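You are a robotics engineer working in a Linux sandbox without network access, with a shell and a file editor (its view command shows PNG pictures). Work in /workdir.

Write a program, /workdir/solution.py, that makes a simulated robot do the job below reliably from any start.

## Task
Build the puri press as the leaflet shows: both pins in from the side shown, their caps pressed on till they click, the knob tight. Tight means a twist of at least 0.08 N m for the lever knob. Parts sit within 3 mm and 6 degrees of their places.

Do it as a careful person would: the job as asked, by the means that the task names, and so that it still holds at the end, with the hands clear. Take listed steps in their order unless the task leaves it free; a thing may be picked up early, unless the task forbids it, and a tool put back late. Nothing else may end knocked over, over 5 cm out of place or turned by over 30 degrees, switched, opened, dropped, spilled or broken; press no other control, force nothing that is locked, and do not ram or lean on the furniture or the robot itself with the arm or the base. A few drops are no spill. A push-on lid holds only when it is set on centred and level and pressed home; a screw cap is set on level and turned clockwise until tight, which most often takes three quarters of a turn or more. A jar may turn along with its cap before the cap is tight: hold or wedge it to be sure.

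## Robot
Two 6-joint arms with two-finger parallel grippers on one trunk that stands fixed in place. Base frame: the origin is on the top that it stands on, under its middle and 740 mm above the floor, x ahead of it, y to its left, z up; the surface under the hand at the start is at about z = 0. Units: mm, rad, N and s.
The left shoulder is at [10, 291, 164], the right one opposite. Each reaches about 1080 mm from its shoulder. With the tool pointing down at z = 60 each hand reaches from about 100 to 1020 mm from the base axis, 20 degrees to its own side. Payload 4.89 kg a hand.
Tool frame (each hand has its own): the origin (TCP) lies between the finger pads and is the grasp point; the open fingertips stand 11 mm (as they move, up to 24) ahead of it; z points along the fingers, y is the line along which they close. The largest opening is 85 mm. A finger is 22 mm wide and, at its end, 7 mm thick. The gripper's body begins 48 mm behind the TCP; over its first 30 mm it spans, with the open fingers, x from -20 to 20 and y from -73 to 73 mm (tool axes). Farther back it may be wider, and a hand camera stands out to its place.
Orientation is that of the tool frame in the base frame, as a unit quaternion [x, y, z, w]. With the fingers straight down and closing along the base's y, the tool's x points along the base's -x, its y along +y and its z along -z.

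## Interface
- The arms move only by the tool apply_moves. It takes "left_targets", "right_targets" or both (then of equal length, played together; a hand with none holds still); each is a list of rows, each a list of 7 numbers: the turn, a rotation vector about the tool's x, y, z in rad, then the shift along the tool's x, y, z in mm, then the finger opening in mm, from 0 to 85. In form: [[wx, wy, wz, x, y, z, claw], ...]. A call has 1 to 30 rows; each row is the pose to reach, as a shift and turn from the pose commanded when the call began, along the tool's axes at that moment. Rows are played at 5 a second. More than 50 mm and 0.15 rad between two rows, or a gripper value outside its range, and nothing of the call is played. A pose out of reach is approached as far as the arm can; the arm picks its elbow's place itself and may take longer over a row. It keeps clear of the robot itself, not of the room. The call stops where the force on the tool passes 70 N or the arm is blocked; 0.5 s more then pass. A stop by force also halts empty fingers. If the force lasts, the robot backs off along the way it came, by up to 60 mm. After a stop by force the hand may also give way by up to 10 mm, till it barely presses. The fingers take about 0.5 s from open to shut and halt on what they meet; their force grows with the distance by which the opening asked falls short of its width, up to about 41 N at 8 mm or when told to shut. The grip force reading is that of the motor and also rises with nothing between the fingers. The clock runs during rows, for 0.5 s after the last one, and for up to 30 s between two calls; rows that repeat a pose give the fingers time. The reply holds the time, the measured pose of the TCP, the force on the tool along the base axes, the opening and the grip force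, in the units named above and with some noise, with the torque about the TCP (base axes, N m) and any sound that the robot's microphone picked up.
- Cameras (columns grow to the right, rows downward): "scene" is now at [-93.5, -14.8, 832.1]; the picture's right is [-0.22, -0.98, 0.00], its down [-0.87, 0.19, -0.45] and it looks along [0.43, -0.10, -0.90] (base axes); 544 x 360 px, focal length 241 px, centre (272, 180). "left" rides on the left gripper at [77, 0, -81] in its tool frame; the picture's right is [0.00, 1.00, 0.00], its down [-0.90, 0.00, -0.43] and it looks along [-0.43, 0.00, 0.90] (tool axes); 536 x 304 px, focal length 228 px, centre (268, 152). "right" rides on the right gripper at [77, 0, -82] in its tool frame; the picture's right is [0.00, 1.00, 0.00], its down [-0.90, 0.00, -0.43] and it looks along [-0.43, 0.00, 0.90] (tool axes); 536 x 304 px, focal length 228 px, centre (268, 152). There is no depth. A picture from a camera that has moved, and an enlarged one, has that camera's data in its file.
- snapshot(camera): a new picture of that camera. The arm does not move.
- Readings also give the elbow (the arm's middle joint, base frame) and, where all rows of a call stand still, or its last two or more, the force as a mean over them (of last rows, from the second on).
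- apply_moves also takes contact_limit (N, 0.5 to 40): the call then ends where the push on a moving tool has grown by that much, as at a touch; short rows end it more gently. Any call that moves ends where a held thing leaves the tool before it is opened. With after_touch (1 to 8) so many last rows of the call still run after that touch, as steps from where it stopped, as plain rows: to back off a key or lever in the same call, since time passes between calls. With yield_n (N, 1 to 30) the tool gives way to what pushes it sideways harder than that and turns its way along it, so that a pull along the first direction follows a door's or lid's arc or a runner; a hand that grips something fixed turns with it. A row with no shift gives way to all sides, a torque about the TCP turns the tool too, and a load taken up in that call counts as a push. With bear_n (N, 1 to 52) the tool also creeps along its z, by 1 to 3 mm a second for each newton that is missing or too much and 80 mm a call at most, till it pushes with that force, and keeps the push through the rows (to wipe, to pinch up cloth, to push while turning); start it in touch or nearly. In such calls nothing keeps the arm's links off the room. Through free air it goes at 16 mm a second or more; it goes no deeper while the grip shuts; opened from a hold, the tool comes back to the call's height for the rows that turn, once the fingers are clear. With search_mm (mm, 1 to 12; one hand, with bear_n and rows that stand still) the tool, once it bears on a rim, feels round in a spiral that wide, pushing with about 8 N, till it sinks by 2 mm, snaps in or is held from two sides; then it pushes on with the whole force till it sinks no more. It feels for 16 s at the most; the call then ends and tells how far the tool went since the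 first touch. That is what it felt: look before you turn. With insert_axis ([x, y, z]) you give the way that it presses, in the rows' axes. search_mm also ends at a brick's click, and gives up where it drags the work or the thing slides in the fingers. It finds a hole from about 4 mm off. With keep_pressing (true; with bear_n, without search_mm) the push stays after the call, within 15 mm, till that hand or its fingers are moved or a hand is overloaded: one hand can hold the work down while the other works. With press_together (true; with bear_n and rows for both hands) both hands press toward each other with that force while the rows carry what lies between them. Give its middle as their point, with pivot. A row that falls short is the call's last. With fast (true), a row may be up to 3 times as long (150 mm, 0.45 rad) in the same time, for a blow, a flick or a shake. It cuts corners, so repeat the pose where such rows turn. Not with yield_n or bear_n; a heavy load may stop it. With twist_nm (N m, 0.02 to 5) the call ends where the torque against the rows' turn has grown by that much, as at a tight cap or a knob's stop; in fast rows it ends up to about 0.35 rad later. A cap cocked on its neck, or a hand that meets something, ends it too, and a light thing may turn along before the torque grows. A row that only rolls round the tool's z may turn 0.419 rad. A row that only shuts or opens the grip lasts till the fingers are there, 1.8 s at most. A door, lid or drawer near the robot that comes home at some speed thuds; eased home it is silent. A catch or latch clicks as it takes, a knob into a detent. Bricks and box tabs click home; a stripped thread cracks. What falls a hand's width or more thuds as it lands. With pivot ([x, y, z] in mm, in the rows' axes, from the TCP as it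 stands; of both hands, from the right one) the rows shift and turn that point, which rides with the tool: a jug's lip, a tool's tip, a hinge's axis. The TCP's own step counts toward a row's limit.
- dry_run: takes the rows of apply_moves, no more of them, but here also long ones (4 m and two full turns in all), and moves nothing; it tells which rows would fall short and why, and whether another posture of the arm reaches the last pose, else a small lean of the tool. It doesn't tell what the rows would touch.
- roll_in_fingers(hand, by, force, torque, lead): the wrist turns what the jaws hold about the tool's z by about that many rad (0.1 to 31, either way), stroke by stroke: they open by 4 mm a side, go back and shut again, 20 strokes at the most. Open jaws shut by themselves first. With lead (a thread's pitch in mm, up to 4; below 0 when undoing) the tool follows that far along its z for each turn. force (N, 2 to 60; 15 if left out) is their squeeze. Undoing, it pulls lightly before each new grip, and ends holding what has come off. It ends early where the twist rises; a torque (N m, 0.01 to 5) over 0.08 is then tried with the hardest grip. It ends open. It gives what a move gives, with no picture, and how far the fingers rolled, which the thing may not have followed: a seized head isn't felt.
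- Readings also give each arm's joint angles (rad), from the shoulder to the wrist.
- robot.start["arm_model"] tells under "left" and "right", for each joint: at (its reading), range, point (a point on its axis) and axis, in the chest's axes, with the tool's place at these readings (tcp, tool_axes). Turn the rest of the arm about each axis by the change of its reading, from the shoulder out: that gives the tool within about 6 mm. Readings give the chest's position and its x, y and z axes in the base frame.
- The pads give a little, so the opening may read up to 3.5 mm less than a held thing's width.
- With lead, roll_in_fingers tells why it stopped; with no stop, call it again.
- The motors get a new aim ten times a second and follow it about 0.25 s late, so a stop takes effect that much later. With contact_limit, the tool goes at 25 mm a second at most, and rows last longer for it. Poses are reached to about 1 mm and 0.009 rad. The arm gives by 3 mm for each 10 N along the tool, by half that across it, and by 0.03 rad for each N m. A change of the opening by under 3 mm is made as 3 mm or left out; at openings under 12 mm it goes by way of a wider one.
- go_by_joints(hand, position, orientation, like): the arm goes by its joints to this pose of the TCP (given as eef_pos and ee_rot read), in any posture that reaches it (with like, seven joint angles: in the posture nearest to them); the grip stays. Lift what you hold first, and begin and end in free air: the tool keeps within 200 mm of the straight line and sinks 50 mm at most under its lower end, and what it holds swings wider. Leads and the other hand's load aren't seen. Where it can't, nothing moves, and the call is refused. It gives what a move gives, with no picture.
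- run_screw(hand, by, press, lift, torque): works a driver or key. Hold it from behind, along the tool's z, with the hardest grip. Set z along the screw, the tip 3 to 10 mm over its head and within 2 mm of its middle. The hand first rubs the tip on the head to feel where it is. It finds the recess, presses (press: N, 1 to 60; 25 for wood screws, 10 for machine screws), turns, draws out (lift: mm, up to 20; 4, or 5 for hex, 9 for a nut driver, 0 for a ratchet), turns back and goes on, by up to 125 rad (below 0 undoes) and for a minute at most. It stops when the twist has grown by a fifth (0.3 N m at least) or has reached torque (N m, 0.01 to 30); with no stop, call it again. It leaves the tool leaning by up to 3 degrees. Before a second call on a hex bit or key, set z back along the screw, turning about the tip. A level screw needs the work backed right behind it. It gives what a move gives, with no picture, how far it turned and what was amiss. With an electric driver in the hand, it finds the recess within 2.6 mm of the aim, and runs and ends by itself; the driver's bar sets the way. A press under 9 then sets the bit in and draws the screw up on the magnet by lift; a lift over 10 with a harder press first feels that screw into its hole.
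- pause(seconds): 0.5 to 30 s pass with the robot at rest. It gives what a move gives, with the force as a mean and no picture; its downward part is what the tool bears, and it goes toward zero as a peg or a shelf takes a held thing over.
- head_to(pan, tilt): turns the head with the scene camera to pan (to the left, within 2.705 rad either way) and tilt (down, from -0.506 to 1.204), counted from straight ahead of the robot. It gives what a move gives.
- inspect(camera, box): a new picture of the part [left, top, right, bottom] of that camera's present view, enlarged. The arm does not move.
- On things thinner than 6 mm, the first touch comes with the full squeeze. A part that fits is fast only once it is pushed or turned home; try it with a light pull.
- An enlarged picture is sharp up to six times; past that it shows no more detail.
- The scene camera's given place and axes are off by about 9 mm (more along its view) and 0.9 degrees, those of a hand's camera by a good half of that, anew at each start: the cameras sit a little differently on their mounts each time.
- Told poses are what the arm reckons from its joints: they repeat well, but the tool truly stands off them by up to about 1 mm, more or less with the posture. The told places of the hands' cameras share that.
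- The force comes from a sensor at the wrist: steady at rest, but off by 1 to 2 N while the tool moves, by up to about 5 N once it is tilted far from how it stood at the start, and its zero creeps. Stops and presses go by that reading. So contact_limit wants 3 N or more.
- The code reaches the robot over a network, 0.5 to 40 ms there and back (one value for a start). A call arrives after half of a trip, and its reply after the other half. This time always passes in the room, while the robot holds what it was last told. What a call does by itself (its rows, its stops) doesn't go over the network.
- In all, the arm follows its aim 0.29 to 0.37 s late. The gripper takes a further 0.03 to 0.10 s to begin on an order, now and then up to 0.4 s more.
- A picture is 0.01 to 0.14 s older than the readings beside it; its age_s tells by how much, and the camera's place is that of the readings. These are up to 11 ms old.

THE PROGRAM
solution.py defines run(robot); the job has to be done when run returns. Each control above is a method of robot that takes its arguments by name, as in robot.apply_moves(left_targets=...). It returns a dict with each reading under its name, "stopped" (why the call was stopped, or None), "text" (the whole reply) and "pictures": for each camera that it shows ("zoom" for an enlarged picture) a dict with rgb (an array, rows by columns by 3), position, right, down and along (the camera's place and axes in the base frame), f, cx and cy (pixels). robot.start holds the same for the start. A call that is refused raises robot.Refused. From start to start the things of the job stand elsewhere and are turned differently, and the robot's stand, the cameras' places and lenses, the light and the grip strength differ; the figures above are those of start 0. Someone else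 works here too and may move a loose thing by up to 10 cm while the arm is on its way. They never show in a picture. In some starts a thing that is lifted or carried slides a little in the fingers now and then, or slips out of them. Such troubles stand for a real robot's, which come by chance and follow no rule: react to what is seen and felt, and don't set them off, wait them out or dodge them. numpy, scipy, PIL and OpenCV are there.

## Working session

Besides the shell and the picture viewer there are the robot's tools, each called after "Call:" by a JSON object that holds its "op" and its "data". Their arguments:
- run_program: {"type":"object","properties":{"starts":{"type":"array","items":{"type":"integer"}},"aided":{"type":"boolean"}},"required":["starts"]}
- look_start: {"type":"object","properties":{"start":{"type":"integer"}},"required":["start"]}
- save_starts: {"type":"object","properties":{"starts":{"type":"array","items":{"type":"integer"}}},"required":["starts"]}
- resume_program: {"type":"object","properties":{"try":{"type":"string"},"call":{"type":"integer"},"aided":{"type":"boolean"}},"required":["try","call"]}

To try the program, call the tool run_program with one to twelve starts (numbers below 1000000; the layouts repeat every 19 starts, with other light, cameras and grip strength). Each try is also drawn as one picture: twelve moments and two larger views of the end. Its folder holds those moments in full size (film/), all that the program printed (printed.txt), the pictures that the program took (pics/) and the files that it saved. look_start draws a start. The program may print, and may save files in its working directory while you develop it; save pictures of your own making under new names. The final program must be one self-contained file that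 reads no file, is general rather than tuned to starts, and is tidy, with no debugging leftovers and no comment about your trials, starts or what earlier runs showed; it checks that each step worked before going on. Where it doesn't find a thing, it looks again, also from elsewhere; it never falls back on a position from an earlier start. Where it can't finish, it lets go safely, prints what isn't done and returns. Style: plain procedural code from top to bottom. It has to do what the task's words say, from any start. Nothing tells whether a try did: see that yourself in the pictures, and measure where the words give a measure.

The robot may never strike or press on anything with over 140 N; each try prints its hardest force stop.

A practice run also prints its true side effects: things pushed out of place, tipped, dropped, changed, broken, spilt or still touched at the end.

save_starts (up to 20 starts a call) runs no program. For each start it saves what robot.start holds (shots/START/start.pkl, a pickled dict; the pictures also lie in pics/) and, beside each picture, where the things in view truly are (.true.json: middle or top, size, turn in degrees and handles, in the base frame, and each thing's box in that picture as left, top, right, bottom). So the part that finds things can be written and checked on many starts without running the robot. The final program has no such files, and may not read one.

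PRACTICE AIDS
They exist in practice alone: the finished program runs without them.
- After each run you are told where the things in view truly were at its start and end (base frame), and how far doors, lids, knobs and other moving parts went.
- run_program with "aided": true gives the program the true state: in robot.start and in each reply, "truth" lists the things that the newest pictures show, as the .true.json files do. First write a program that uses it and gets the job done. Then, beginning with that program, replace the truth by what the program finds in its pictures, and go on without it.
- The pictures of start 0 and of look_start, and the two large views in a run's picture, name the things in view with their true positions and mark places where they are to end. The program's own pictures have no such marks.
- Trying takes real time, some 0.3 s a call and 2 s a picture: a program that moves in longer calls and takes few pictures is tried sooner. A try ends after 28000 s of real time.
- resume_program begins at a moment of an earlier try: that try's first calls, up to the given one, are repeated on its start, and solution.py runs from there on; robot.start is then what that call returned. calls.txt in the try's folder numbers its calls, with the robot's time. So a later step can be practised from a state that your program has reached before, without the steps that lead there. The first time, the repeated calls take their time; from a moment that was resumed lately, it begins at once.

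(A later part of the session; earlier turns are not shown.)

View /workdir/pics/m.png

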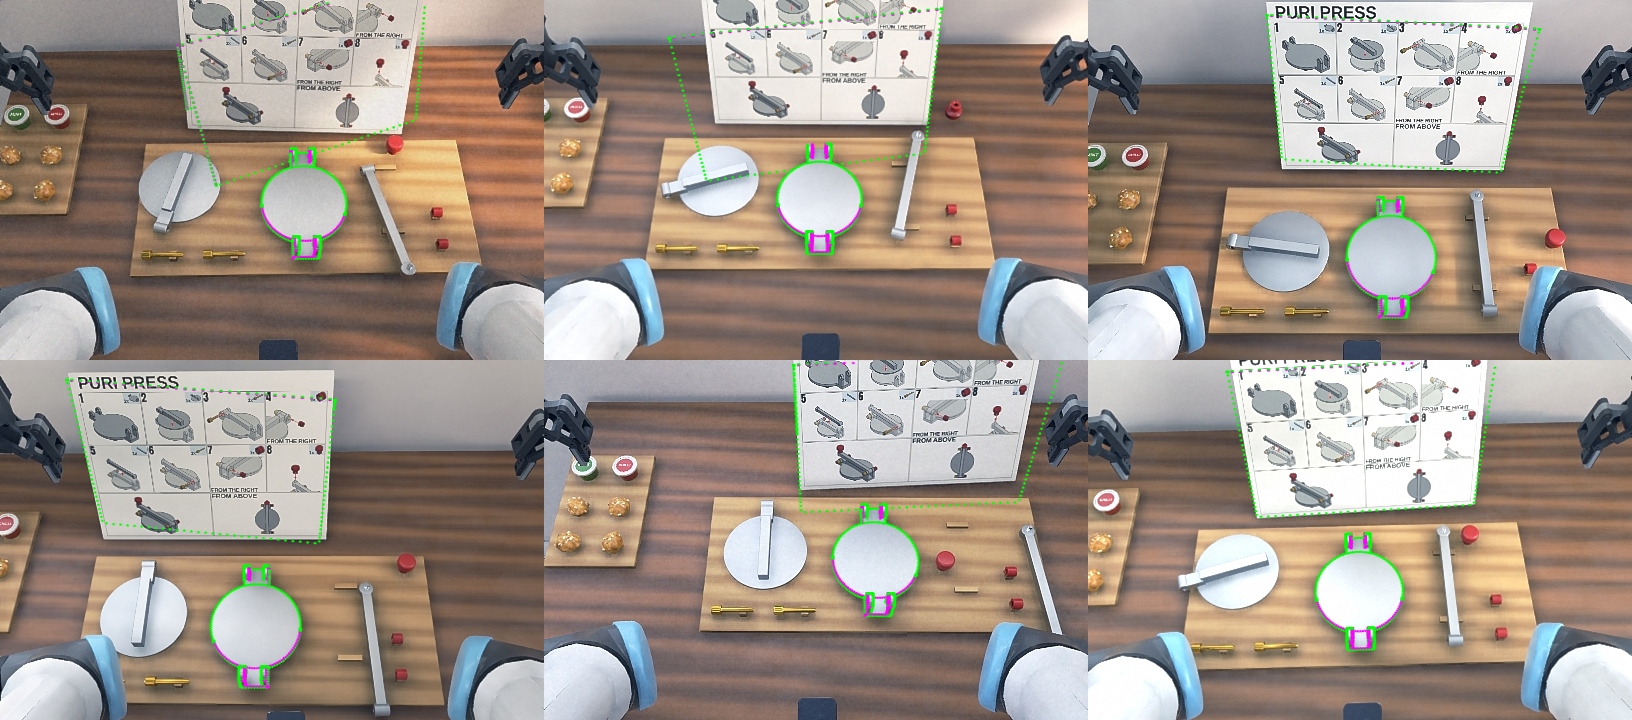

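```bash
cd /workdir; ls -la . src dev runs | head -100; cat src/a_geo.py
```

```text
.:
total 40
drwxr-xr-x  8 agent agent 4096 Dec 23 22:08 .
drwxr-xr-x 22 root  root  4096 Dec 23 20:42 ..
drwxr-xr-x  2 agent agent 4096 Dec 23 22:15 dev
drwxr-xr-x  2 agent agent 4096 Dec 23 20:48 pics
drwxr-xr-x 28 agent agent 4096 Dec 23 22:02 runs
drwxr-xr-x 21 agent agent 4096 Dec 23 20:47 shots
-rw-r--r--  1 agent agent 5383 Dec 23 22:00 solution.py
drwxr-xr-x  2 agent agent 4096 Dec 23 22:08 src
drwxr-xr-x  3 agent agent 4096 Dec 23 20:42 start0

dev:
total 92
drwxr-xr-x 2 agent agent 4096 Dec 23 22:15 .
drwxr-xr-x 8 agent agent 4096 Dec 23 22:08 ..
-rw-r--r-- 1 agent agent  785 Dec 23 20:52 ba0.py
-rw-r--r-- 1 agent agent 1719 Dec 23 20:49 base0.py
-rw-r--r-- 1 agent agent 2182 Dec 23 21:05 base1.py
-rw-r--r-- 1 agent agent 2799 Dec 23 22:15 cal.pkl
-rw-r--r-- 1 agent agent 2742 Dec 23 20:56 g1.pkl
-rw-r--r-- 1 agent agent 2742 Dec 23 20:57 g2.pkl
-rw-r--r-- 1 agent agent 4631 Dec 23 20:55 geo.py
-rw-r--r-- 1 agent agent 3643 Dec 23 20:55 meas.py
-rw-r--r-- 1 agent agent 5310 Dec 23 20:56 meas2.py
-rw-r--r-- 1 agent agent  660 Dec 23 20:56 meas3.py
-rw-r--r-- 1 agent agent  668 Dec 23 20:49 mont.py
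-rw-r--r-- 1 agent agent 1346 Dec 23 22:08 off.py
-rw-r--r-- 1 agent agent 5383 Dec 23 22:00 probe_data.py
-rw-r--r-- 1 agent agent 2632 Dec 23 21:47 probe_knob.py
-rw-r--r-- 1 agent agent  583 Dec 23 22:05 show.py
-rw-r--r-- 1 agent agent  938 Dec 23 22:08 t1.py
-rw-r--r-- 1 agent agent 1558 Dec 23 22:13 t2.py
-rw-r--r-- 1 agent agent  567 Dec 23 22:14 t3.py

runs:
total 112
drwxr-xr-x 28 agent agent 4096 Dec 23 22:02 .
drwxr-xr-x  8 agent agent 4096 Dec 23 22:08 ..
drwxr-xr-x  4 agent agent 4096 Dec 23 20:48 002_start0
drwxr-xr-x  4 agent agent 4096 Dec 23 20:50 003_start0
drwxr-xr-x  4 agent agent 4096 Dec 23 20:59 004_start13
drwxr-xr-x  4 agent agent 4096 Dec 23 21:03 005_start0
drwxr-xr-x  4 agent agent 4096 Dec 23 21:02 005_start109
drwxr-xr-x  4 agent agent 4096 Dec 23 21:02 005_start1241
drwxr-xr-x  4 agent agent 4096 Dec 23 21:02 005_start131
drwxr-xr-x  4 agent agent 4096 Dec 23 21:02 005_start153
drwxr-xr-x  4 agent agent 4096 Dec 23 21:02 005_start175
drwxr-xr-x  4 agent agent 4096 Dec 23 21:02 005_start197
drwxr-xr-x  4 agent agent 4096 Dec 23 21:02 005_start21
drwxr-xr-x  4 agent agent 4096 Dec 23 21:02 005_start219
drwxr-xr-x  4 agent agent 4096 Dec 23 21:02 005_start43
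drwxr-xr-x  4 agent agent 4096 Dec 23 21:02 005_start65
drwxr-xr-x  4 agent agent 4096 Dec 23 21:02 005_start87
drwxr-xr-x  4 agent agent 4096 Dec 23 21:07 006_start12
drwxr-xr-x  4 agent agent 4096 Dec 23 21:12 007_start12
drwxr-xr-x  4 agent agent 4096 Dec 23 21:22 008_start12
drwxr-xr-x  4 agent agent 4096 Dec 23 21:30 009_start12
drwxr-xr-x  4 agent agent 4096 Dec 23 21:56 010_start31
drwxr-xr-x  4 agent agent 4096 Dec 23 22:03 011_start100
drwxr-xr-x  4 agent agent 4096 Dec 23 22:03 011_start122
drwxr-xr-x  4 agent agent 4096 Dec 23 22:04 011_start25
drwxr-xr-x  4 agent agent 4096 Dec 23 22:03 011_start40
drwxr-xr-x  4 agent agent 4096 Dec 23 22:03 011_start60
drwxr-xr-x  4 agent agent 4096 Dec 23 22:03 011_start80

src:
total 36
drwxr-xr-x 2 agent agent  4096 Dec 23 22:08 .
drwxr-xr-x 8 agent agent  4096 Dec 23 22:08 ..
-rw-r--r-- 1 agent agent 10774 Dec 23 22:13 a_geo.py
-rw-r--r-- 1 agent agent 13531 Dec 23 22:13 b_fit.py
"""Builds the puri press: plate, far pin and cap, lever, near pin and cap, knob.

Every part is found by fitting its outline to the pictures of the hand cameras. One hand
carries a part while the other hand's camera watches it being lined up with the base.
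Lengths are in mm, angles in rad; a pose is a 4 x 4 matrix in the robot's base frame.
"""
import cv2
import numpy as np
from numpy.linalg import inv, norm
from scipy.spatial.transform import Rotation

EX, EY, EZ = np.eye(3)
DOWN = np.diag([-1.0, 1.0, -1.0])       # tool pointing down, its camera toward the robot
SIDE = {"left": 1, "right": -1}
OTHER = {"left": "right", "right": "left"}
BOARD = 12.0                            # height of the board's top
LUG = 21.4                              # from the middle of a hinge to a lug's outer face

link = {}       # the robot and its latest reading
lens = {}       # camera: its picture size, focal length and told place
mount = {}      # camera: how far it truly sits off its told place
claw = {}       # hand: the opening asked for
held = {}       # hand: (name, pose in the tool frame) of what it carries
where = {}      # name: pose of each thing that has been found
built = []      # names of the parts that are on the base


# ---------------------------------------------------------------- poses

def unit(v):
    return np.asarray(v, float) / (norm(v, axis=-1, keepdims=True) + 1e-12)


def turn(w):
    return Rotation.from_rotvec(w).as_matrix()


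def rotvec(R):
    return Rotation.from_matrix(R).as_rotvec()


def frame(p=(0, 0, 0), R=np.eye(3)):
    T = np.eye(4)
    T[:3, :3], T[:3, 3] = R, p
    return T


def at(T, points):
    return np.asarray(points, float) @ T[:3, :3].T + T[:3, 3]


def moved(T, shift):
    return frame(shift) @ T


def swing(a, b):
    """The smallest turn that takes direction a to direction b."""
    axis = np.cross(a, b)
    return (unit(axis) if norm(axis) > 1e-9 else EX) * np.arctan2(norm(axis), a @ b)


# ---------------------------------------------------------------- shapes
# A shape is a list of rods, boxes and drawn rings with rounded edges. Each lists points on
# its edges as (point, tangent, normal of one face, normal of the other face).

def circle(z, radius, count):
    angle = (np.arange(count) + 0.5) * 2 * np.pi / count
    out = np.stack([np.cos(angle), np.sin(angle), 0 * angle], 1)
    return z * EZ + radius * out, np.cross(EZ, out), out


def solid(T, soft, edges, **size):
    edges = np.array(edges) @ T[:3, :3].T
    edges[:, 0] += T[:3, 3]
    return dict(size, T=T, back=inv(T), soft=soft, edges=edges)


def rod(a, b, radius, radius_b=None, soft=0.5):
    a, b = np.array(a, float), np.array(b, float)
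    half = norm(b - a) / 2 - soft
    ra, rb = radius - soft, (radius_b or radius) - soft
    taper, edges = (rb - ra) / (2 * half), []
    for end, r in ((-1, ra), (1, rb)):
        points, tangents, out = circle(end * half, r, int(24 + 1.2 * r))
        edges += list(np.stack([points, tangents, 0 * out + end * EZ, unit(out - taper * EZ)], 1))
    T = frame((a + b) / 2, turn(swing(EZ, unit(b - a))))
    return solid(T, soft, edges, half=half, radius=(ra + rb) / 2, taper=taper)


def box(low, high, soft=0.6, T=np.eye(4)):
    low, high = np.minimum(low, high) + soft, np.maximum(low, high) - soft
    half, edges = (high - low) / 2, []
    for i in range(3):
        along, one, two = np.roll(np.eye(3), -i, 0)
        count = int(min(3 + half[i] / 3, 30))
        for t in (np.arange(count) + 0.5) * 2 / count - 1:
            edges += [[half * (t * along + p * one + q * two), along, p * one, q * two]
                      for p in (-1, 1) for q in (-1, 1)]
    return solid(T @ frame((low + high) / 2), soft, edges, corner=half)


def ring(centre, normal, radius):
    points, tangents, out = circle(0, radius, 24)
    edges = np.stack([points, tangents, 0 * out + EZ, 0 * out + EZ], 1)
    return solid(frame(centre, turn(swing(EZ, normal))), 0, edges)


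def eye(x, z, half_width):
    return [rod([x, -half_width, z], [x, half_width, z], 10),
            ring([x, half_width, z], EY, 5.5), ring([x, -half_width, z], -EY, 5.5)]


def lugs(x, z):
    return [part for s in (-1, 1) for part in (
        rod([x, s * 12.6, z], [x, s * LUG, z], 11), box([x - 10.5, s * 12.6, 18], [x + 10.5, s * LUG, z - 5.8]),
        ring([x, s * LUG, z], s * EY, 5.5), ring([x, s * 12.6, z], -s * EY, 5.5))]


# Each part goes onto the base along its own -z.
SHAPES = {
    "base": [rod([0, 0, 10.3], [0, 0, 20], 75), *lugs(93.2, 31), *lugs(-93.2, 54.2),
             box([71, -LUG, 10.3], [104, LUG, 19.6]), box([-71, -LUG, 10.3], [-104, LUG, 19.6])],
    "plate": [rod([0, 0, 0], [0, 0, 5], 75), box([-58, -8.7, 1], [61.6, 8.7, 25.7]),
              box([58.9, -11.4, 5], [89, 11.4, 17.8]), *eye(93.2, 11, 11.6)],
    "lever": [box([4, -8, -7.6], [205, 8, 7.6]), rod([205.4, 0, -7.9], [205.4, 0, 7.9], 11.9),
              rod([205.4, 0, 0], [205.4, 0, 19.9], 3.9, soft=0.9), *eye(0, 0, 11.6)],
    "pin": [rod([0, 0, 0], [0, 0, 16], 8, soft=1), rod([0, 0, 2], [0, 0, -51.6], 3.9, soft=0),
            rod([0, 0, -51.6], [0, 0, -54.3], 3.9, 2.2, soft=0)],
    "cap": [rod([0, 0, 0], [0, 0, 16], 8.9, soft=1), ring([0, 0, 0], -EZ, 4.6)],
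    "knob": [rod([0, 0, 0], [0, 0, 16], 10), rod([0, 0, 15.3], [0, 0, 32], 16, soft=4.5),
             ring([0, 0, 0], -EZ, 4.4)],
    "leaflet": [box([-1, -210, -282], [1, 210, 0], T=frame([0, 0, 265], turn(s * 0.347 * EY))) for s in (1, -1)],
}
MIDDLE = {"base": (0, 0, 20), "plate": (0, 0, 8), "lever": (103, 0, 0), "pin": (0, 0, -15),
          "cap": (0, 0, 8), "knob": (0, 0, 19), "leaflet": (-96, 0, 0)}
SPREAD = {"base": 112, "plate": 105, "lever": 116, "pin": 40, "cap": 13, "knob": 22, "leaflet": 230}
ROUND = ("pin", "cap", "knob")
# The ways a thing can lie: its turn, and the height of its middle over what it lies on.
RESTS = {
    "base": [(0 * EX, 20)], "plate": [(0 * EX, 8)], "leaflet": [(0 * EX, -BOARD)],
    "lever": [(0 * EX, 13), (1.571 * EX, 12), (-1.571 * EX, 12), (3.142 * EX, 14)],
    "pin": [(1.571 * EY, 10)],
    "cap": [(1.571 * EY, 13), (0 * EX, 8), (3.142 * EX, 8)],
    "knob": [(0 * EX, 19), (3.142 * EX, 13), (1.571 * EY, 16), (1.28 * EY, 15)],
}
# The colour of a thing, as weights of log red, green and blue that set it off from wood.
GREY, GOLD, RED, WHITE = (-1, 0, 1), (0, 0.7, -0.7), (0.7, -0.7, 0), (-0.2, 0.2, 0.4)
TINT = {"base": GREY, "plate": GREY, "lever": GREY, "pin": GOLD, "cap": RED, "knob": RED, "leaflet": WHITE}


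def kind(name):
    return name.split()[-1]


def middle(name, pose=None):
    return at(where[name] if pose is None else pose, MIDDLE[kind(name)])


def fingertip(opening):
    """How far the fingertips stand ahead of the TCP."""
    return 24 - 13 * ((opening - 10) / 75) ** 2


def gripper(opening):
    """The hand with its camera and wrist, in the tool frame."""
    tip, y, knuckle = fingertip(opening), opening / 2, 56 + opening / 9
    parts = [box([-30, -42, -100], [30, 42, -50]), rod([0, 0, -90], [0, 0, -280], 44),
             box([40, -24, -120], [94, 24, -84]), box([-75, -24, -150], [0, 24, -105])]
    for s in (-1, 1):
        parts += [box([-11, s * y, tip - 38], [11, s * (y + 7), tip]),
                  box([-8, s * (y + 5), tip - 45], [8, s * (y + 15), tip - 5]),
                  rod([0, s * (y + 14), tip - 48], [0, s * 16, -72], 15),
                  rod([0, s * (y + 16), tip - 42], [0, s * (y + 28), tip - 58], 9),
                  rod([0, s * (y + 28), tip - 58], [0, s * knuckle, -70], 9)]
    return parts


def dots(shape):
    return np.concatenate([part["edges"][:, 0] for part in shape])


def gap(shape, points):
    """Distance of each point from the shape."""
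    least = np.full(len(points), 1e3)
    for part in shape:
        p = at(part["back"], points)
        if "corner" in part:
            q = abs(p) - part["corner"]
        elif "radius" in part:
            q = np.c_[abs(p[:, 2]) - part["half"], norm(p[:, :2], axis=1) - part["radius"]]
        else:
            continue
        least = np.minimum(least, norm(np.maximum(q, 0), axis=1) + np.minimum(q.max(1), 0) - part["soft"])
    return least


def covered(shape, points, viewpoint):
    """Which of the points the shape hides from the viewpoint."""
    hit = np.zeros(len(points), bool)
    for part in shape:
        p, grow = at(part["back"], points), 0.7 * part["soft"] - 0.3
        d = at(part["back"], viewpoint) - p + 1e-9
        if "corner" in part:
            mid, reach = -p / d, (part["corner"] + grow) / abs(d)
        elif "radius" in part:
            flat = (d[:, :2] ** 2).sum(1)
            t = -(p[:, :2] * d[:, :2]).sum(1) / flat
            radius = part["radius"] - abs(part["taper"]) * part["half"] + grow
            inside = radius ** 2 - ((p + t[:, None] * d)[:, :2] ** 2).sum(1)
            mid = np.c_[t, -p[:, 2] / d[:, 2]]
            reach = np.c_[np.sqrt(np.maximum(inside, 0) / flat), (part["half"] + grow) / abs(d[:, 2])]
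        else:
            continue
        hit |= np.maximum((mid - reach).max(1), 0) < np.minimum((mid + reach).min(1), 0.9)
    return hit


def outline(shape, viewpoint):
    """The edges that show from the viewpoint: points, tangents, outward normals, and
    whether each is on the silhouette."""
    found = []
    for part in shape:
        points, tangents, one, two = part["edges"].transpose(1, 0, 2)
        sight = unit(viewpoint - points)
        face_one, face_two = (one * sight).sum(1), (two * sight).sum(1)
        out = unit(np.cross(tangents, sight))
        out *= np.where(((one + two) * out).sum(1) < 0, -1, 1)[:, None]
        rim = face_one * face_two < 0
        keep = rim | ((face_one > 0) & (part["soft"] < 1.1))
        points = points + part["soft"] * np.where(rim[:, None], out, unit(one + two))
        found.append([x[keep] for x in (points, tangents, out, rim)])
        if "radius" in part:
            p, R = at(part["back"], viewpoint), part["T"][:3, :3]
            cos = (part["radius"] + part["soft"] + part["taper"] * p[2]) / (norm(p[:2]) + 1e-9)
            count, toward = int(3 + part["half"] * 0.7), unit(p * [1, 1, 0])
            z = ((np.arange(count) + 0.5) * 2 / count - 1)[:, None] * part["half"]
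            for s in (-1, 1) if abs(cos) < 0.98 else ():
                side = cos * toward + s * np.sqrt(1 - cos ** 2) * np.cross(EZ, toward)
                out, along = unit(side - part["taper"] * EZ), EZ + part["taper"] * side
                points = at(part["T"], part["radius"] * side + z * along + part["soft"] * out)
                found.append([points, 0 * z + R @ unit(along), 0 * z + R @ out, np.ones(count, bool)])
    found = [np.concatenate(x) for x in zip(*found)]
    shows = ~covered(shape, found[0], viewpoint)
    return [x[shows] for x in found]
```

```bash
cd /workdir; cat src/b_fit.py; cat dev/probe_data.py
```

```text
# ---------------------------------------------------------------- fitting shapes to pictures

def nudge(x):
    """The small pose for a shift in mm and a turn in hundredths of a rad."""
    return frame(x[:3], turn(x[3:] / 100))


def told(picture):
    axes = np.stack([picture["right"], picture["down"], picture["along"]], 1)
    return frame(picture["position"], Rotation.from_matrix(axes).as_matrix())


def make_view(camera, picture, hands):
    smooth = cv2.GaussianBlur(picture["rgb"].astype(np.float32), (0, 0), 0.6)
    return dict(camera=camera, told=told(picture), f=picture["f"], centre=np.array([picture["cx"], picture["cy"]]),
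                rgb=smooth, logs=np.log(smooth + 12), hands=hands, off=np.zeros(6), maps={})


def eye_of(view):
    return view["told"] @ nudge(mount[view["camera"]] + view["off"])


def pixels(view, points):
    q = at(inv(eye_of(view)), points)
    return q[..., :2] / np.maximum(q[..., 2:], 1e-3) * view["f"] + view["centre"]


def pixels_per_mm(view, point):
    return view["f"] / norm(point - eye_of(view)[:3, 3])


def unhidden(view, name, points):
    """Which points lie in the picture with no hand or other thing in front of them."""
    uv, viewpoint = pixels(view, points), eye_of(view)[:3, 3]
    free = ((uv > 3) & (uv < np.array(view["rgb"].shape[1::-1]) - 3)).all(1)
    for shape, T in view["hands"] + [(SHAPES[kind(n)], T) for n, T in where.items() if n != name]:
        free[free] = ~covered(shape, at(inv(T), points[free]), at(inv(T), viewpoint))
    return free


def traced(view, name, pose):
    """The thing's outline at this pose: points, their pixels and outward directions in the
    picture, and whether each is on the silhouette."""
    points, tangents, out, rim = outline(SHAPES[kind(name)], at(inv(pose), eye_of(view)[:3, 3]))
    uv, ahead, beyond = (pixels(view, at(pose, points + 0.1 * d)) for d in (0, tangents, out))
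    across = unit(ahead - uv)[:, ::-1] * [-1, 1]
    return points, uv, across * np.where(((beyond - uv) * across).sum(1) < 0, -1, 1)[:, None], rim


def sample(image, uv):
    uv = (uv - 0.5).astype(np.float32)
    return cv2.remap(image, uv[..., 0], uv[..., 1], cv2.INTER_CUBIC, borderMode=cv2.BORDER_REPLICATE)


def marks(view, name, pose, span):
    """The picture's edges within span mm of the thing's outline, or None if it hardly shows."""
    points, uv, across, rim = traced(view, name, pose)
    free = unhidden(view, name, at(pose, points))
    if free.sum() < 12:
        return None
    points, uv, across, rim = points[free], uv[free], across[free], rim[free]
    scale = pixels_per_mm(view, middle(name, pose))
    span = np.clip(span * scale, 1.2, 40)
    steps = np.arange(-2 * int(span) - 4, 2 * int(span) + 5) * 0.5
    line, along = uv[:, None] + steps[:, None] * across[:, None], across[:, None, ::-1] * [-1, 1]
    profile = sum(sample(view["rgb"], line + t * along) for t in (-1.5, 0, 1.5)) / 3
    steps, slope = steps[1:-1], norm(profile[:, 2:] - profile[:, :-2], axis=2)
    peak = (slope >= np.roll(slope, 1, 1)) & (slope >= np.roll(slope, -1, 1)) & (abs(steps) <= span)
    merit = peak * slope / (slope + 15) * np.exp(-0.5 * (steps / span) ** 2)
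    row, best = np.arange(len(uv)), np.clip(merit.argmax(1), 1, len(steps) - 2)
    a, b, c = (slope[row, best + k] for k in (-1, 0, 1))
    off = steps[best] + np.clip(0.25 * (a - c) / np.minimum(a - 2 * b + c, -1e-6), -0.25, 0.25)
    weight = (merit[row, best] > 0.2) * np.where(rim, 1, 0.5)
    sharp = peak[row, best] * np.clip(b / 12 - 0.2, 0, 1) * np.exp(-0.5 * (off / max(0.6, 0.35 * scale)) ** 2)
    sides = sample(view["logs"], uv[:, None] + np.array([-1, 1])[:, None] * across[:, None] * max(2, 1.2 * scale))
    tinted = np.clip((sides[:, 0] - sides[:, 1]) @ TINT[kind(name)] / 0.2, -1, 1)
    return dict(points=points, uv=uv + off[:, None] * across, across=across, weight=weight, noise=max(0.4, 0.12 * scale),
                sharp=sharp, tinted=tinted[rim], share=free.mean())


def match(views, name, pose):
    """How much the pictures speak for the pose, and what share of its outline they bear out."""
    seen = [m for m in (marks(view, name, pose, 0.8) for view in views) if m]
    if not seen:
        return -np.inf, 0.0
    sharp, tinted = (np.concatenate([m[key] for m in seen]) for key in ("sharp", "tinted"))
    if kind(name) in ROUND:
        sharp = sharp * np.clip(2.5 * tinted.sum() / max(len(tinted), 1), 0, 1)
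    return (sharp - 0.35).sum(), sharp.mean() * min(1, 0.4 + 2 * max(m["share"] for m in seen))


def fit(views, guesses, spans, calibrate=False):
    """Moves the things, and the cameras a little, till the outlines lie on the pictures' edges.
    guesses: name -> (pose, axes, how far it may shift along and turn about these axes)."""
    names, cameras = list(guesses), sorted({view["camera"] for view in views}) if calibrate else []
    x = np.array([np.zeros(6)] * len(names) + [view["off"] for view in views] + [mount[c] for c in cameras])
    play = np.array([guesses[n][2] for n in names] + [[0.4] * 3 + [0.1] * 3] * len(views)
                    + [[6] * 3 + [1] * 3] * len(cameras), float).ravel()
    poses = {n: guesses[n][0] for n in names}
    for span in spans:
        slopes, errors, weights = [np.zeros((0, x.size))], [[]], [[]]
        for v, view in enumerate(views):
            C = eye_of(view)
            for i, name in enumerate(names):
                m = marks(view, name, poses[name], span)
                if m:
                    points, axes = at(poses[name], m["points"]), guesses[name][1]
                    q = at(inv(C), points)
                    pull = np.c_[m["across"], -(m["across"] * q[:, :2]).sum(1) / q[:, 2]] * view["f"] / q[:, 2:]
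                    push, lever = pull @ C[:3, :3].T, points - middle(name, poses[name])
                    J = np.zeros((len(q), *x.shape))
                    J[:, i] = np.c_[push @ axes, np.cross(lever, push) @ axes / 100]
                    J[:, len(names) + v] = -np.c_[pull, np.cross(q, pull) / 100]
                    if calibrate:
                        J[:, len(names) + len(views) + cameras.index(view["camera"])] = J[:, len(names) + v]
                    slopes.append(J.reshape(len(q), -1) / m["noise"])
                    errors.append(((m["uv"] - pixels(view, points)) * m["across"]).sum(1) / m["noise"])
                    weights.append(m["weight"] / 4)
        J, error, weight, step = np.vstack(slopes), np.concatenate(errors), np.concatenate(weights), np.zeros(x.size)
        for tolerance in np.array([5, 5, 2, 1, 1, 1]) * max(1, 3 * span):
            w = weight / (1 + ((error - J @ step) / tolerance) ** 2)
            step = np.linalg.solve(J.T @ (J * w[:, None]) + np.diag(play ** -2), J.T @ (w * error) - x.ravel() / play ** 2)
        x = x + step.reshape(x.shape)
        for name, change in zip(names, x):
            pose, axes, _ = guesses[name]
            about = frame(middle(name, pose), axes)
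            poses[name] = about @ nudge(change) @ inv(about) @ pose
        for view, off in zip(views, x[len(names):]):
            view["off"] = off
        mount.update(zip(cameras, x[len(names) + len(views):]))
    return poses


def edge_maps(view, what, shrink):
    """For creases and for silhouettes, and for 16 directions: how like such an edge each spot
    of the shrunken picture is."""
    if (what, shrink) not in view["maps"]:
        rgb, logs = (cv2.resize(view[key], None, fx=shrink, fy=shrink, interpolation=cv2.INTER_AREA) for key in ("rgb", "logs"))
        (dx, dy), (tx, ty) = (np.gradient(image, axis=(1, 0)) for image in (rgb, logs @ np.float32(TINT[what])))
        xx, xy, yy = (dx * dx).sum(2), (dx * dy).sum(2), (dy * dy).sum(2)
        maps, part = np.zeros((2, 16, *xx.shape), np.float32), 0.5 if TINT[what] == GREY else 0.75
        for k in range(16):
            cos, sin = float(np.cos(k * np.pi / 8)), float(np.sin(k * np.pi / 8))
            across = np.maximum(cos * cos * xx + 2 * cos * sin * xy + sin * sin * yy, 0)
            slope = np.maximum(np.sqrt(across) - np.sqrt(np.maximum(xx + yy - across, 0)), 0)
            edge, tint = slope / (slope + 10), np.clip(-(cos * tx + sin * ty) / 0.1, -1, 1)
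            for rim, raw in enumerate((0.5 * edge, (1 - part) * edge + part * tint)):
                maps[rim, k, 1:-1, 1:-1] = cv2.GaussianBlur(cv2.dilate(raw, np.ones((3, 3))), (0, 0), 0.8)[1:-1, 1:-1]
        view["maps"][what, shrink] = maps
    return view["maps"][what, shrink]


def sweep(view, name, turns, places, slack):
    """A score for each turn of the thing and each place of its middle, blurred by slack mm."""
    centre, C, mid = places.mean(0), eye_of(view), MIDDLE[kind(name)]
    shrink = min(1, 2 ** (round(2 * np.log2(1.5 / (slack * pixels_per_mm(view, centre)))) / 2))
    maps, ahead, scores = edge_maps(view, kind(name), shrink), at(inv(C), places).astype(np.float32), []
    rows, columns = maps.shape[2:]
    for R in turns:
        pose = frame(centre - R @ mid, R)
        points, _, across, rim = traced(view, name, pose)
        some = np.flatnonzero(unhidden(view, name, at(pose, points)) | (np.ptp(places, axis=0).max() > 40))
        if len(some) < 12:
            scores.append(np.zeros(len(places)))
            continue
        some = some[np.linspace(0, len(some) - 1, 90 if len(places) > 999 else 300).astype(int)]
        way = np.rint(np.arctan2(across[some, 1], across[some, 0]) * 8 / np.pi).astype(int) % 16
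        q = ((points[some] - mid) @ R.T @ C[:3, :3]).astype(np.float32)
        zoom = np.float32(view["f"] * shrink) / np.maximum(ahead[:, 2:] + q[:, 2], 1)
        u, v = (np.clip((ahead[:, k, None] + q[:, k]) * zoom + np.float32(view["centre"][k] * shrink),
                        0, size - 1).astype(np.int32) for k, size in enumerate((columns, rows)))
        scores.append(maps.take(((rim[some] * 16 + way) * rows + v) * columns + u).mean(1))
    return np.array(scores)


def peaks(views, name, turns, places, slack, count):
    """The likeliest (score, pose) from a sweep, each at another place."""
    scores, found = sum(sweep(view, name, turns, places, slack) for view in views), []
    for _ in range(count):
        t, p = np.unravel_index(scores.argmax(), scores.shape)
        found.append((scores[t, p], frame(places[p] - turns[t] @ MIDDLE[kind(name)], turns[t])))
        scores[:, norm(places - places[p], axis=1) < 4 * slack] = -1
    return found


def lattice(reach, step):
    return np.stack(np.meshgrid(*(np.arange(-(r // step), r // step + 1) * step for r in reach)), -1).reshape(-1, len(reach))


def home_in(views, name, pose, axes, play, slack):
    """Closes in on a pose that is right to about slack mm: first by ever finer sweeps, along
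    and about those of the axes that have play, then by fitting."""
    start, size, play = pose, SPREAD[kind(name)], np.array(play)
    views = [dict(view) for view in views]
    while slack > 1.5:
        slack /= 2
        places = middle(name, pose) + lattice(3.1 * slack * (play[:3] > 2), slack) @ axes.T
        angles = lattice([3.1 * slack / size], slack / size)
        turns = turn(angles * axes[:, play[3:].argmax()]) @ pose[:3, :3]
        pose = peaks(views, name, turns, places, slack, 1)[0][1]
    pose = fit(views, {name: (pose, axes, play)}, [2.5, 1.5, 1, 0.7])[name]
    return (*match(views, name, pose), pose)


def rough(views, name, centre, reach, floors, count):
    """Likely poses of a thing that lies within reach (x, y) of centre, on one of the floors."""
    what = kind(name)
    slack = np.clip(SPREAD[what] / 20, 2, 8)
    grid = lattice(reach, 1.3 * slack) + centre[:2]
    grid = np.vstack([np.c_[grid, np.full(len(grid), floor + 10.0)] for floor in floors])
    if what in ROUND:
        coloured = np.zeros(len(grid), bool)
        for view in views:
            colour = view["logs"] @ TINT[what]
            colour = cv2.dilate(colour, np.ones((9, 9))) - np.median(colour)
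            shows = unhidden(view, name, grid + 10 * EZ) & unhidden(view, name, grid)
            u, v = pixels(view, grid[shows]).astype(int).T
            coloured[shows] |= colour[v, u] > 0.12
        grid = grid[coloured]
    for other in where:
        if other != name and what in ROUND and TINT[kind(other)] == TINT[what]:
            grid = grid[gap(SHAPES[kind(other)], at(inv(where[other]), grid * [1, 1, 0] + middle(other) * EZ)) > 6]
    found = []
    for lie, height in RESTS[what] if len(grid) else []:
        steps = 1 if what in ROUND and not lie[1] else 2 * int(max(1.6 * SPREAD[what] / slack, 10))
        yaws = np.linspace(-0.3, 0.3, 15) if what == "leaflet" else np.arange(steps) * 2 * np.pi / steps
        found += peaks(views, name, turn(np.outer(yaws, EZ)) @ turn(lie), grid + (height - 10) * EZ, slack, count)
    found.sort(key=lambda item: -item[0])
    return [pose for score, pose in found if score > 0.7 * found[0][0]], slack


def spot(views, name, centre, reach, floors=(BOARD,), count=1):
    """The pose of a thing that lies near centre, and its match."""
    poses, slack = rough(views, name, centre, reach, floors, count)
    if name != "leaflet":
        poses += [moved(frame(R=turn(np.pi * EZ)) @ moved(pose, -middle(name, pose)), middle(name, pose)) for pose in poses]
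    play = {"leaflet": [8, 8, 0.5, 0.1, 0.1, 10], "base": [8, 8, 8, 1, 1, 10]}.get(name, [8, 8, 8, 10, 10, 20])
    results = [home_in(views, name, pose, np.eye(3), play, slack) for pose in poses]
    _, share, pose = max(results, key=lambda result: result[0], default=(0, 0.0, None))
    return pose, share


import numpy as np, cv2, pickle, json
from scipy.spatial.transform import Rotation
EX,EY,EZ=np.eye(3); DOWN=np.diag([-1.,1,-1]); SIDE={'left':1,'right':-1}; S={}; inv=np.linalg.inv
def unit(v):
    v=np.asarray(v,float); return v/(np.linalg.norm(v,axis=-1,keepdims=True)+1e-12)
def turn(w): return Rotation.from_rotvec(w).as_matrix()
def rotvec(R): return Rotation.from_matrix(R).as_rotvec()
def frame(p=(0,0,0),R=np.eye(3)):
    T=np.eye(4); T[:3,:3]=R; T[:3,3]=p; return T
def at(T,P): return np.asarray(P,float)@T[:3,:3].T+T[:3,3]
def log(*a):
    with open('log.txt','a') as f: print(*a,file=f)
def tool(h): return frame(S['r'][h+'_eef_pos'],Rotation.from_quat(S['r'][h+'_ee_rot']).as_matrix())
def split(h,T):
    z=T[:3,2]; lean=unit(np.cross(-EZ,z))*np.arccos(np.clip(-z[2],-1,1)); U=turn(-lean)@T[:3,:3]@DOWN
    d=T[:3,3]-142*z-S['robot'].start['arm_model'][h]['point'][0]
    mid=np.arctan2(d[1],d[0])+SIDE[h]*np.arcsin(min(133/np.hypot(d[0],d[1]),1))
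    return np.r_[T[:3,3],lean,mid+(np.arctan2(U[1,0],U[0,0])-mid+np.pi)%(2*np.pi)-np.pi]
def join(v): return frame(v[:3],turn(v[3:6])@turn(v[6]*EZ)@DOWN)
def path(h,goals,step=45,swing=.135):
    out=[]; a=split(h,tool(h))
    for G in goals:
        b=split(h,G); n=int(max(np.linalg.norm((b-a)[:3])/step,(np.linalg.norm((b-a)[3:6])+abs(b[6]-a[6]))/swing))+1
        out+=[join(a+(b-a)*(i+1)/n) for i in range(n)]; a=b
    return out
def rows(T0,Ts,claw):
    return [[*map(float,rotvec(D[:3,:3])),*map(float,D[:3,3]),float(claw)] for D in inv(T0)@np.array(Ts)]
def move(h,goals,claw=85):
    Ts=path(h,goals); Ts.append(Ts[-1]); T0=tool(h)
    for i in range(0,len(Ts),22):
        S['r']=S['robot'].apply_moves(**{h+'_targets':rows(T0,Ts[i:i+22],claw)}); T0=Ts[i:i+22][-1]
    e=np.linalg.norm(tool(h)[:3,3]-goals[-1][:3,3])
    if e>2 or S['r']['stopped']: log('move short',h,goals[-1][:3,3].round(),e.round(1),S['r']['stopped'],[v for k,v in S['r'].items() if 'reach' in k])
def dry(h,goals,claw=30):
    r=S['robot'].dry_run(**{h+'_targets':rows(tool(h),path(h,goals,2000,1.2),claw)})
    return r
def cam(p):
    u,_,vt=np.linalg.svd(np.stack([p['right'],p['down'],p['along']],1)); return frame(p['position'],u@vt)
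def shot(tag,h,P=None,rad=None):
    if P is None: r=S['robot'].snapshot(camera=h); p=r['pictures'][h]
    else:
        p0=S['lens'][h]; C=cam(p0) if h=='scene' else tool(h)@S['C'][h]; q=at(inv(C),P)
        k=np.clip(p0['cy']*np.linalg.norm(q)/(p0['f']*rad),1,6); c=np.array([p0['cx'],p0['cy']]); half=c/k
        uv=np.clip(q[:2]/q[2]*p0['f']+c,half,2*c-half)
        r=S['robot'].inspect(camera=h,box=[float(x) for x in np.r_[uv-half,uv+half]]); p=r['pictures']['zoom']
    for t in r.get('truth',[]): S['truth'][(t['name'],round(t['centre'][0]/9),round(t['centre'][1]/9))]=t
    S['views'].append(dict(tag=tag,camera=h,pic=p,tools={k:tool(k) for k in SIDE},opening={k:S['r'][k+'_opening'] for k in SIDE}))
    return p
def over(h,P,dist,yaw=0,tilt=0,off=0):
    R=turn(yaw*EZ)@turn(-tilt*EY)@DOWN; C=S['C'][h]; ray=R@C[:3,:3]@[0,np.sin(off),np.cos(off)]
    return frame(np.array(P,float)-dist*ray-R@C[:3,3],R)
def true(n): return [np.array(t['centre']) for t in S['truth'].values() if t['name']==n]
def run(robot):
    S.update(robot=robot,r=robot.start,views=[],truth={},lens=dict(robot.start['pictures']))
    S['C']={h:inv(tool(h))@cam(robot.start['pictures'][h]) for h in SIDE}
    park={h:frame([340,s*350,300],DOWN) for h,s in SIDE.items()}
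    for h in SIDE:
        T=tool(h); move(h,[frame([T[0,3],T[1,3],370],DOWN),frame([340,SIDE[h]*350,370],DOWN),park[h]])
    robot.head_to(pan=0,tilt=1.1); S['lens']['scene']=shot('scene','scene'); shot('scenez','scene',[380,0,20],330)
    b=true('press base')[0]*[1,1,0]+[0,0,30]
    for h,s in SIDE.items():
        move(h,[over(h,b+[0,s*170,0],400,0,-.3,-.15)]); shot('survey',h)
        move(h,[over(h,b,250,0,0,-.15)]); shot('calA',h,b,130)
        move(h,[over(h,b,230,-s*1.57,.45,-.1)]); shot('calB',h,b,90)
        move(h,[over(h,b,220,s*1.57,0,-.1)]); shot('calC',h,b,90)
        names=['press plate','hinge pin'] if s>0 else ['press lever','pin cap','lever knob']
        for n in names:
            P=min(true(n),key=lambda p:-p[0]+s*p[1]); big=n[:5]=='press'
            if P[0]>480: move(h,[frame([330,-300,300],DOWN)])
            move(h,[over(h,P,280 if big else 220,0,-.25 if P[0]<230 else 0,-.15)]); shot('hover '+n,h)
            if not big: shot('close '+n,h,P,40)
        move(h,[park[h]])
    pickle.dump(dict(views=S['views'],truth=list(S['truth'].values()),C=S['C']),open('data.pkl','wb'))
    if abs(b[0]-232)<3 and b[1]<-40:
        for h,P in (('right',(149,-288,28)),('right',(149,-338,28)),('right',(149,-238,28)),('left',(137,323,26)),('left',(137,273,26)),('left',(137,223,26))):
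            s=SIDE[h]
            for side in (1,-1):
                for lean in (0,.15,.3,.45):
                    row=[]
                    for tilt in (.15,0,-.15,-.3,-.45,-.6):
                        R=turn(lean*EY)@turn(-s*tilt*EX)@turn(-s*side*np.pi/2*EZ)@DOWN; G=frame(np.array(P)-19*R[:,2],R)
                        r=dry(h,[frame([300,s*200,200],R),frame(G[:3,3]-70*R[:,2],R),G]); k=[x for x in r if 'short' in x]
                        row.append('ok' if not k else '--')
                        if k and lean==0 and tilt==0: log(r['text'][:500])
                    log(h,P,'cam out' if side>0 else 'cam in',lean,row)
```

```bash
cd /workdir; cat dev/off.py dev/show.py dev/t2.py dev/t3.py; nproc; free -g
```

```text
import sys,time,pickle,glob; sys.path.insert(0,'/workdir/dev')
from show import sheet,label
exec(open('/workdir/src/a_geo.py').read()+open('/workdir/src/b_fit.py').read())
np.set_printoptions(precision=2,suppress=True,linewidth=160)
def load(f):
    D=pickle.load(open(f,'rb')); V=[]
    where.clear()
    for c in('left','right','scene'): mount[c]=np.zeros(6)
    for v in D['views']:
        w=make_view(v['camera'],v['pic'],[(gripper(v['opening'][h]),v['tools'][h]) for h in SIDE]); w['tag']=v['tag']; w['raw']=v['pic']['rgb']; V.append(w)
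    return V,D['truth']
def draw(view,poses,txt='',hand=False,sc=1):
    im=cv2.resize(view['raw'],None,fx=sc,fy=sc,interpolation=cv2.INTER_CUBIC)
    for n,T in poses.items():
        P,uv,ac,rim=traced(view,n,T); fr=unhidden(view,n,at(T,P))
        for p,k in zip(uv[fr],rim[fr]): cv2.circle(im,(int(p[0]*sc*16-8),int(p[1]*sc*16-8)),10,(0,255,0) if k else (255,0,255),-1,cv2.LINE_AA,4)
    if hand:
        for sh,T in view['hands']:
            P=outline(sh,at(inv(T),eye_of(view)[:3,3]))[0]
            for p in pixels(view,at(T,P)):
                if abs(p).max()<2000: cv2.circle(im,(int(p[0]*sc*16-8),int(p[1]*sc*16-8)),14,(255,128,0),-1,cv2.LINE_AA,4)
    return label(im,txt)
def ps(n,T):
    return f"{middle(n,T).round(1)} z{T[:3,2].round(2)} yaw{np.degrees(np.arctan2(T[1,0],T[0,0])):.1f}"
import pickle,sys,cv2,numpy as np
def sheet(ims,cols,out='/workdir/pics/m.png',sc=1):
    h=max(i.shape[0] for i in ims); w=max(i.shape[1] for i in ims)
    ims=[np.pad(i,((0,h-i.shape[0]),(0,w-i.shape[1]),(0,0))) for i in ims]
    while len(ims)%cols: ims.append(ims[0]*0)
    M=np.vstack([np.hstack(ims[i:i+cols]) for i in range(0,len(ims),cols)])[:,:,::-1]
    cv2.imwrite(out,cv2.resize(M,None,fx=sc,fy=sc,interpolation=cv2.INTER_AREA) if sc!=1 else M)
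def label(im,t):
    im=np.ascontiguousarray(im).copy(); cv2.putText(im,t,(3,12),0,0.42,(255,255,0),1,cv2.LINE_AA); return im
from off import *
ims=[]
def calib(V):
    v=[v for v in V if v['tag']=='scenez'][0]
    T,sh=spot([v],'base',np.array([330,0,20]),(220,330),count=2); 
    cal=[v for v in V if v['tag'][:3]=='cal']+[v]; ps_=[]
    for v in cal:
        P,sh=spot([v],'base',T[:3,3],(45,45)); ps_.append(P)
        P=fit([v],{'base':(P,np.eye(3),[5,5,5,2,2,2])},[1.5,1,.6])['base']; v['own']=P; v['sh']=match([v],'base',P)[1]
    T=frame([*np.mean([v['own'][:2,3] for v in cal],0),BOARD],turn(rotvec(cal[0]['own'][:3,:3])*EZ))
    for v in cal:
        D=inv(v['told'])@T@inv(v['own'])@eye_of(v); v['off']=np.r_[D[:3,3],100*rotvec(D[:3,:3])]
    T=fit(cal,{'base':(T,np.eye(3),[10,10,1,.1,.1,5])},[1.5,1,1,.6,.6,.5],True)['base']; where['base']=T
    print('base',T[:3,3],np.degrees(rotvec(T[:3,:3])),'own',np.array([v['sh'] for v in cal]),'joint',np.array([match([v],'base',T)[1] for v in cal]))
    print('  mounts',mount['left'],mount['right'],mount['scene']); print('  offs',np.abs([v['off'] for v in cal]).max(0))
    return cal
if __name__=='__main__':
  for f in sorted(glob.glob('/workdir/runs/011_*/data.pkl')):
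    V,truth=load(f); t=time.time(); cal=calib(V); b=where['base'][:3,3]
    print('  true',[t['centre'] for t in truth if t['name']=='press base'],round(time.time()-t,1))
    T,sh=spot([cal[-1]],'leaflet',b+[190,0,0],(100,200),count=2); print('  leaflet',T[:3,3],ps('leaflet',T),round(sh,2),[(t['centre'],t['yaw']) for t in truth if 'leaflet' in t['name']]); where['leaflet']=T
    ims+=[draw(cal[k],where,hand=True) for k in(-1,1,3)]
  sheet(ims[:15],3)
from t2 import *
ims=[]; out={}
for f in sorted(glob.glob('/workdir/runs/011_*/data.pkl')):
    V,truth=load(f); cal=calib(V); b=where['base'][:3,3]; out[f]=(dict(mount),where['base'])
    v=cal[-1]
    P,sl=rough([v],'leaflet',b+[190,0,0],(100,200),[BOARD],3); print([p[:3,3].round() for p in P])
    T,sh=spot([v],'leaflet',b+[190,0,0],(100,200)); print('  leaflet',T[:3,3],ps('leaflet',T),round(sh,2),[(t['centre'],t['yaw']) for t in truth if 'leaflet' in t['name']]); where['leaflet']=T
    ims+=[draw(v,where)]
pickle.dump(out,open('cal.pkl','wb'))
sheet(ims,3)
2
               total        used        free      shared  buff/cache   available
Mem:               3           0           3           0           0           3
Swap:              0           0           0
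```

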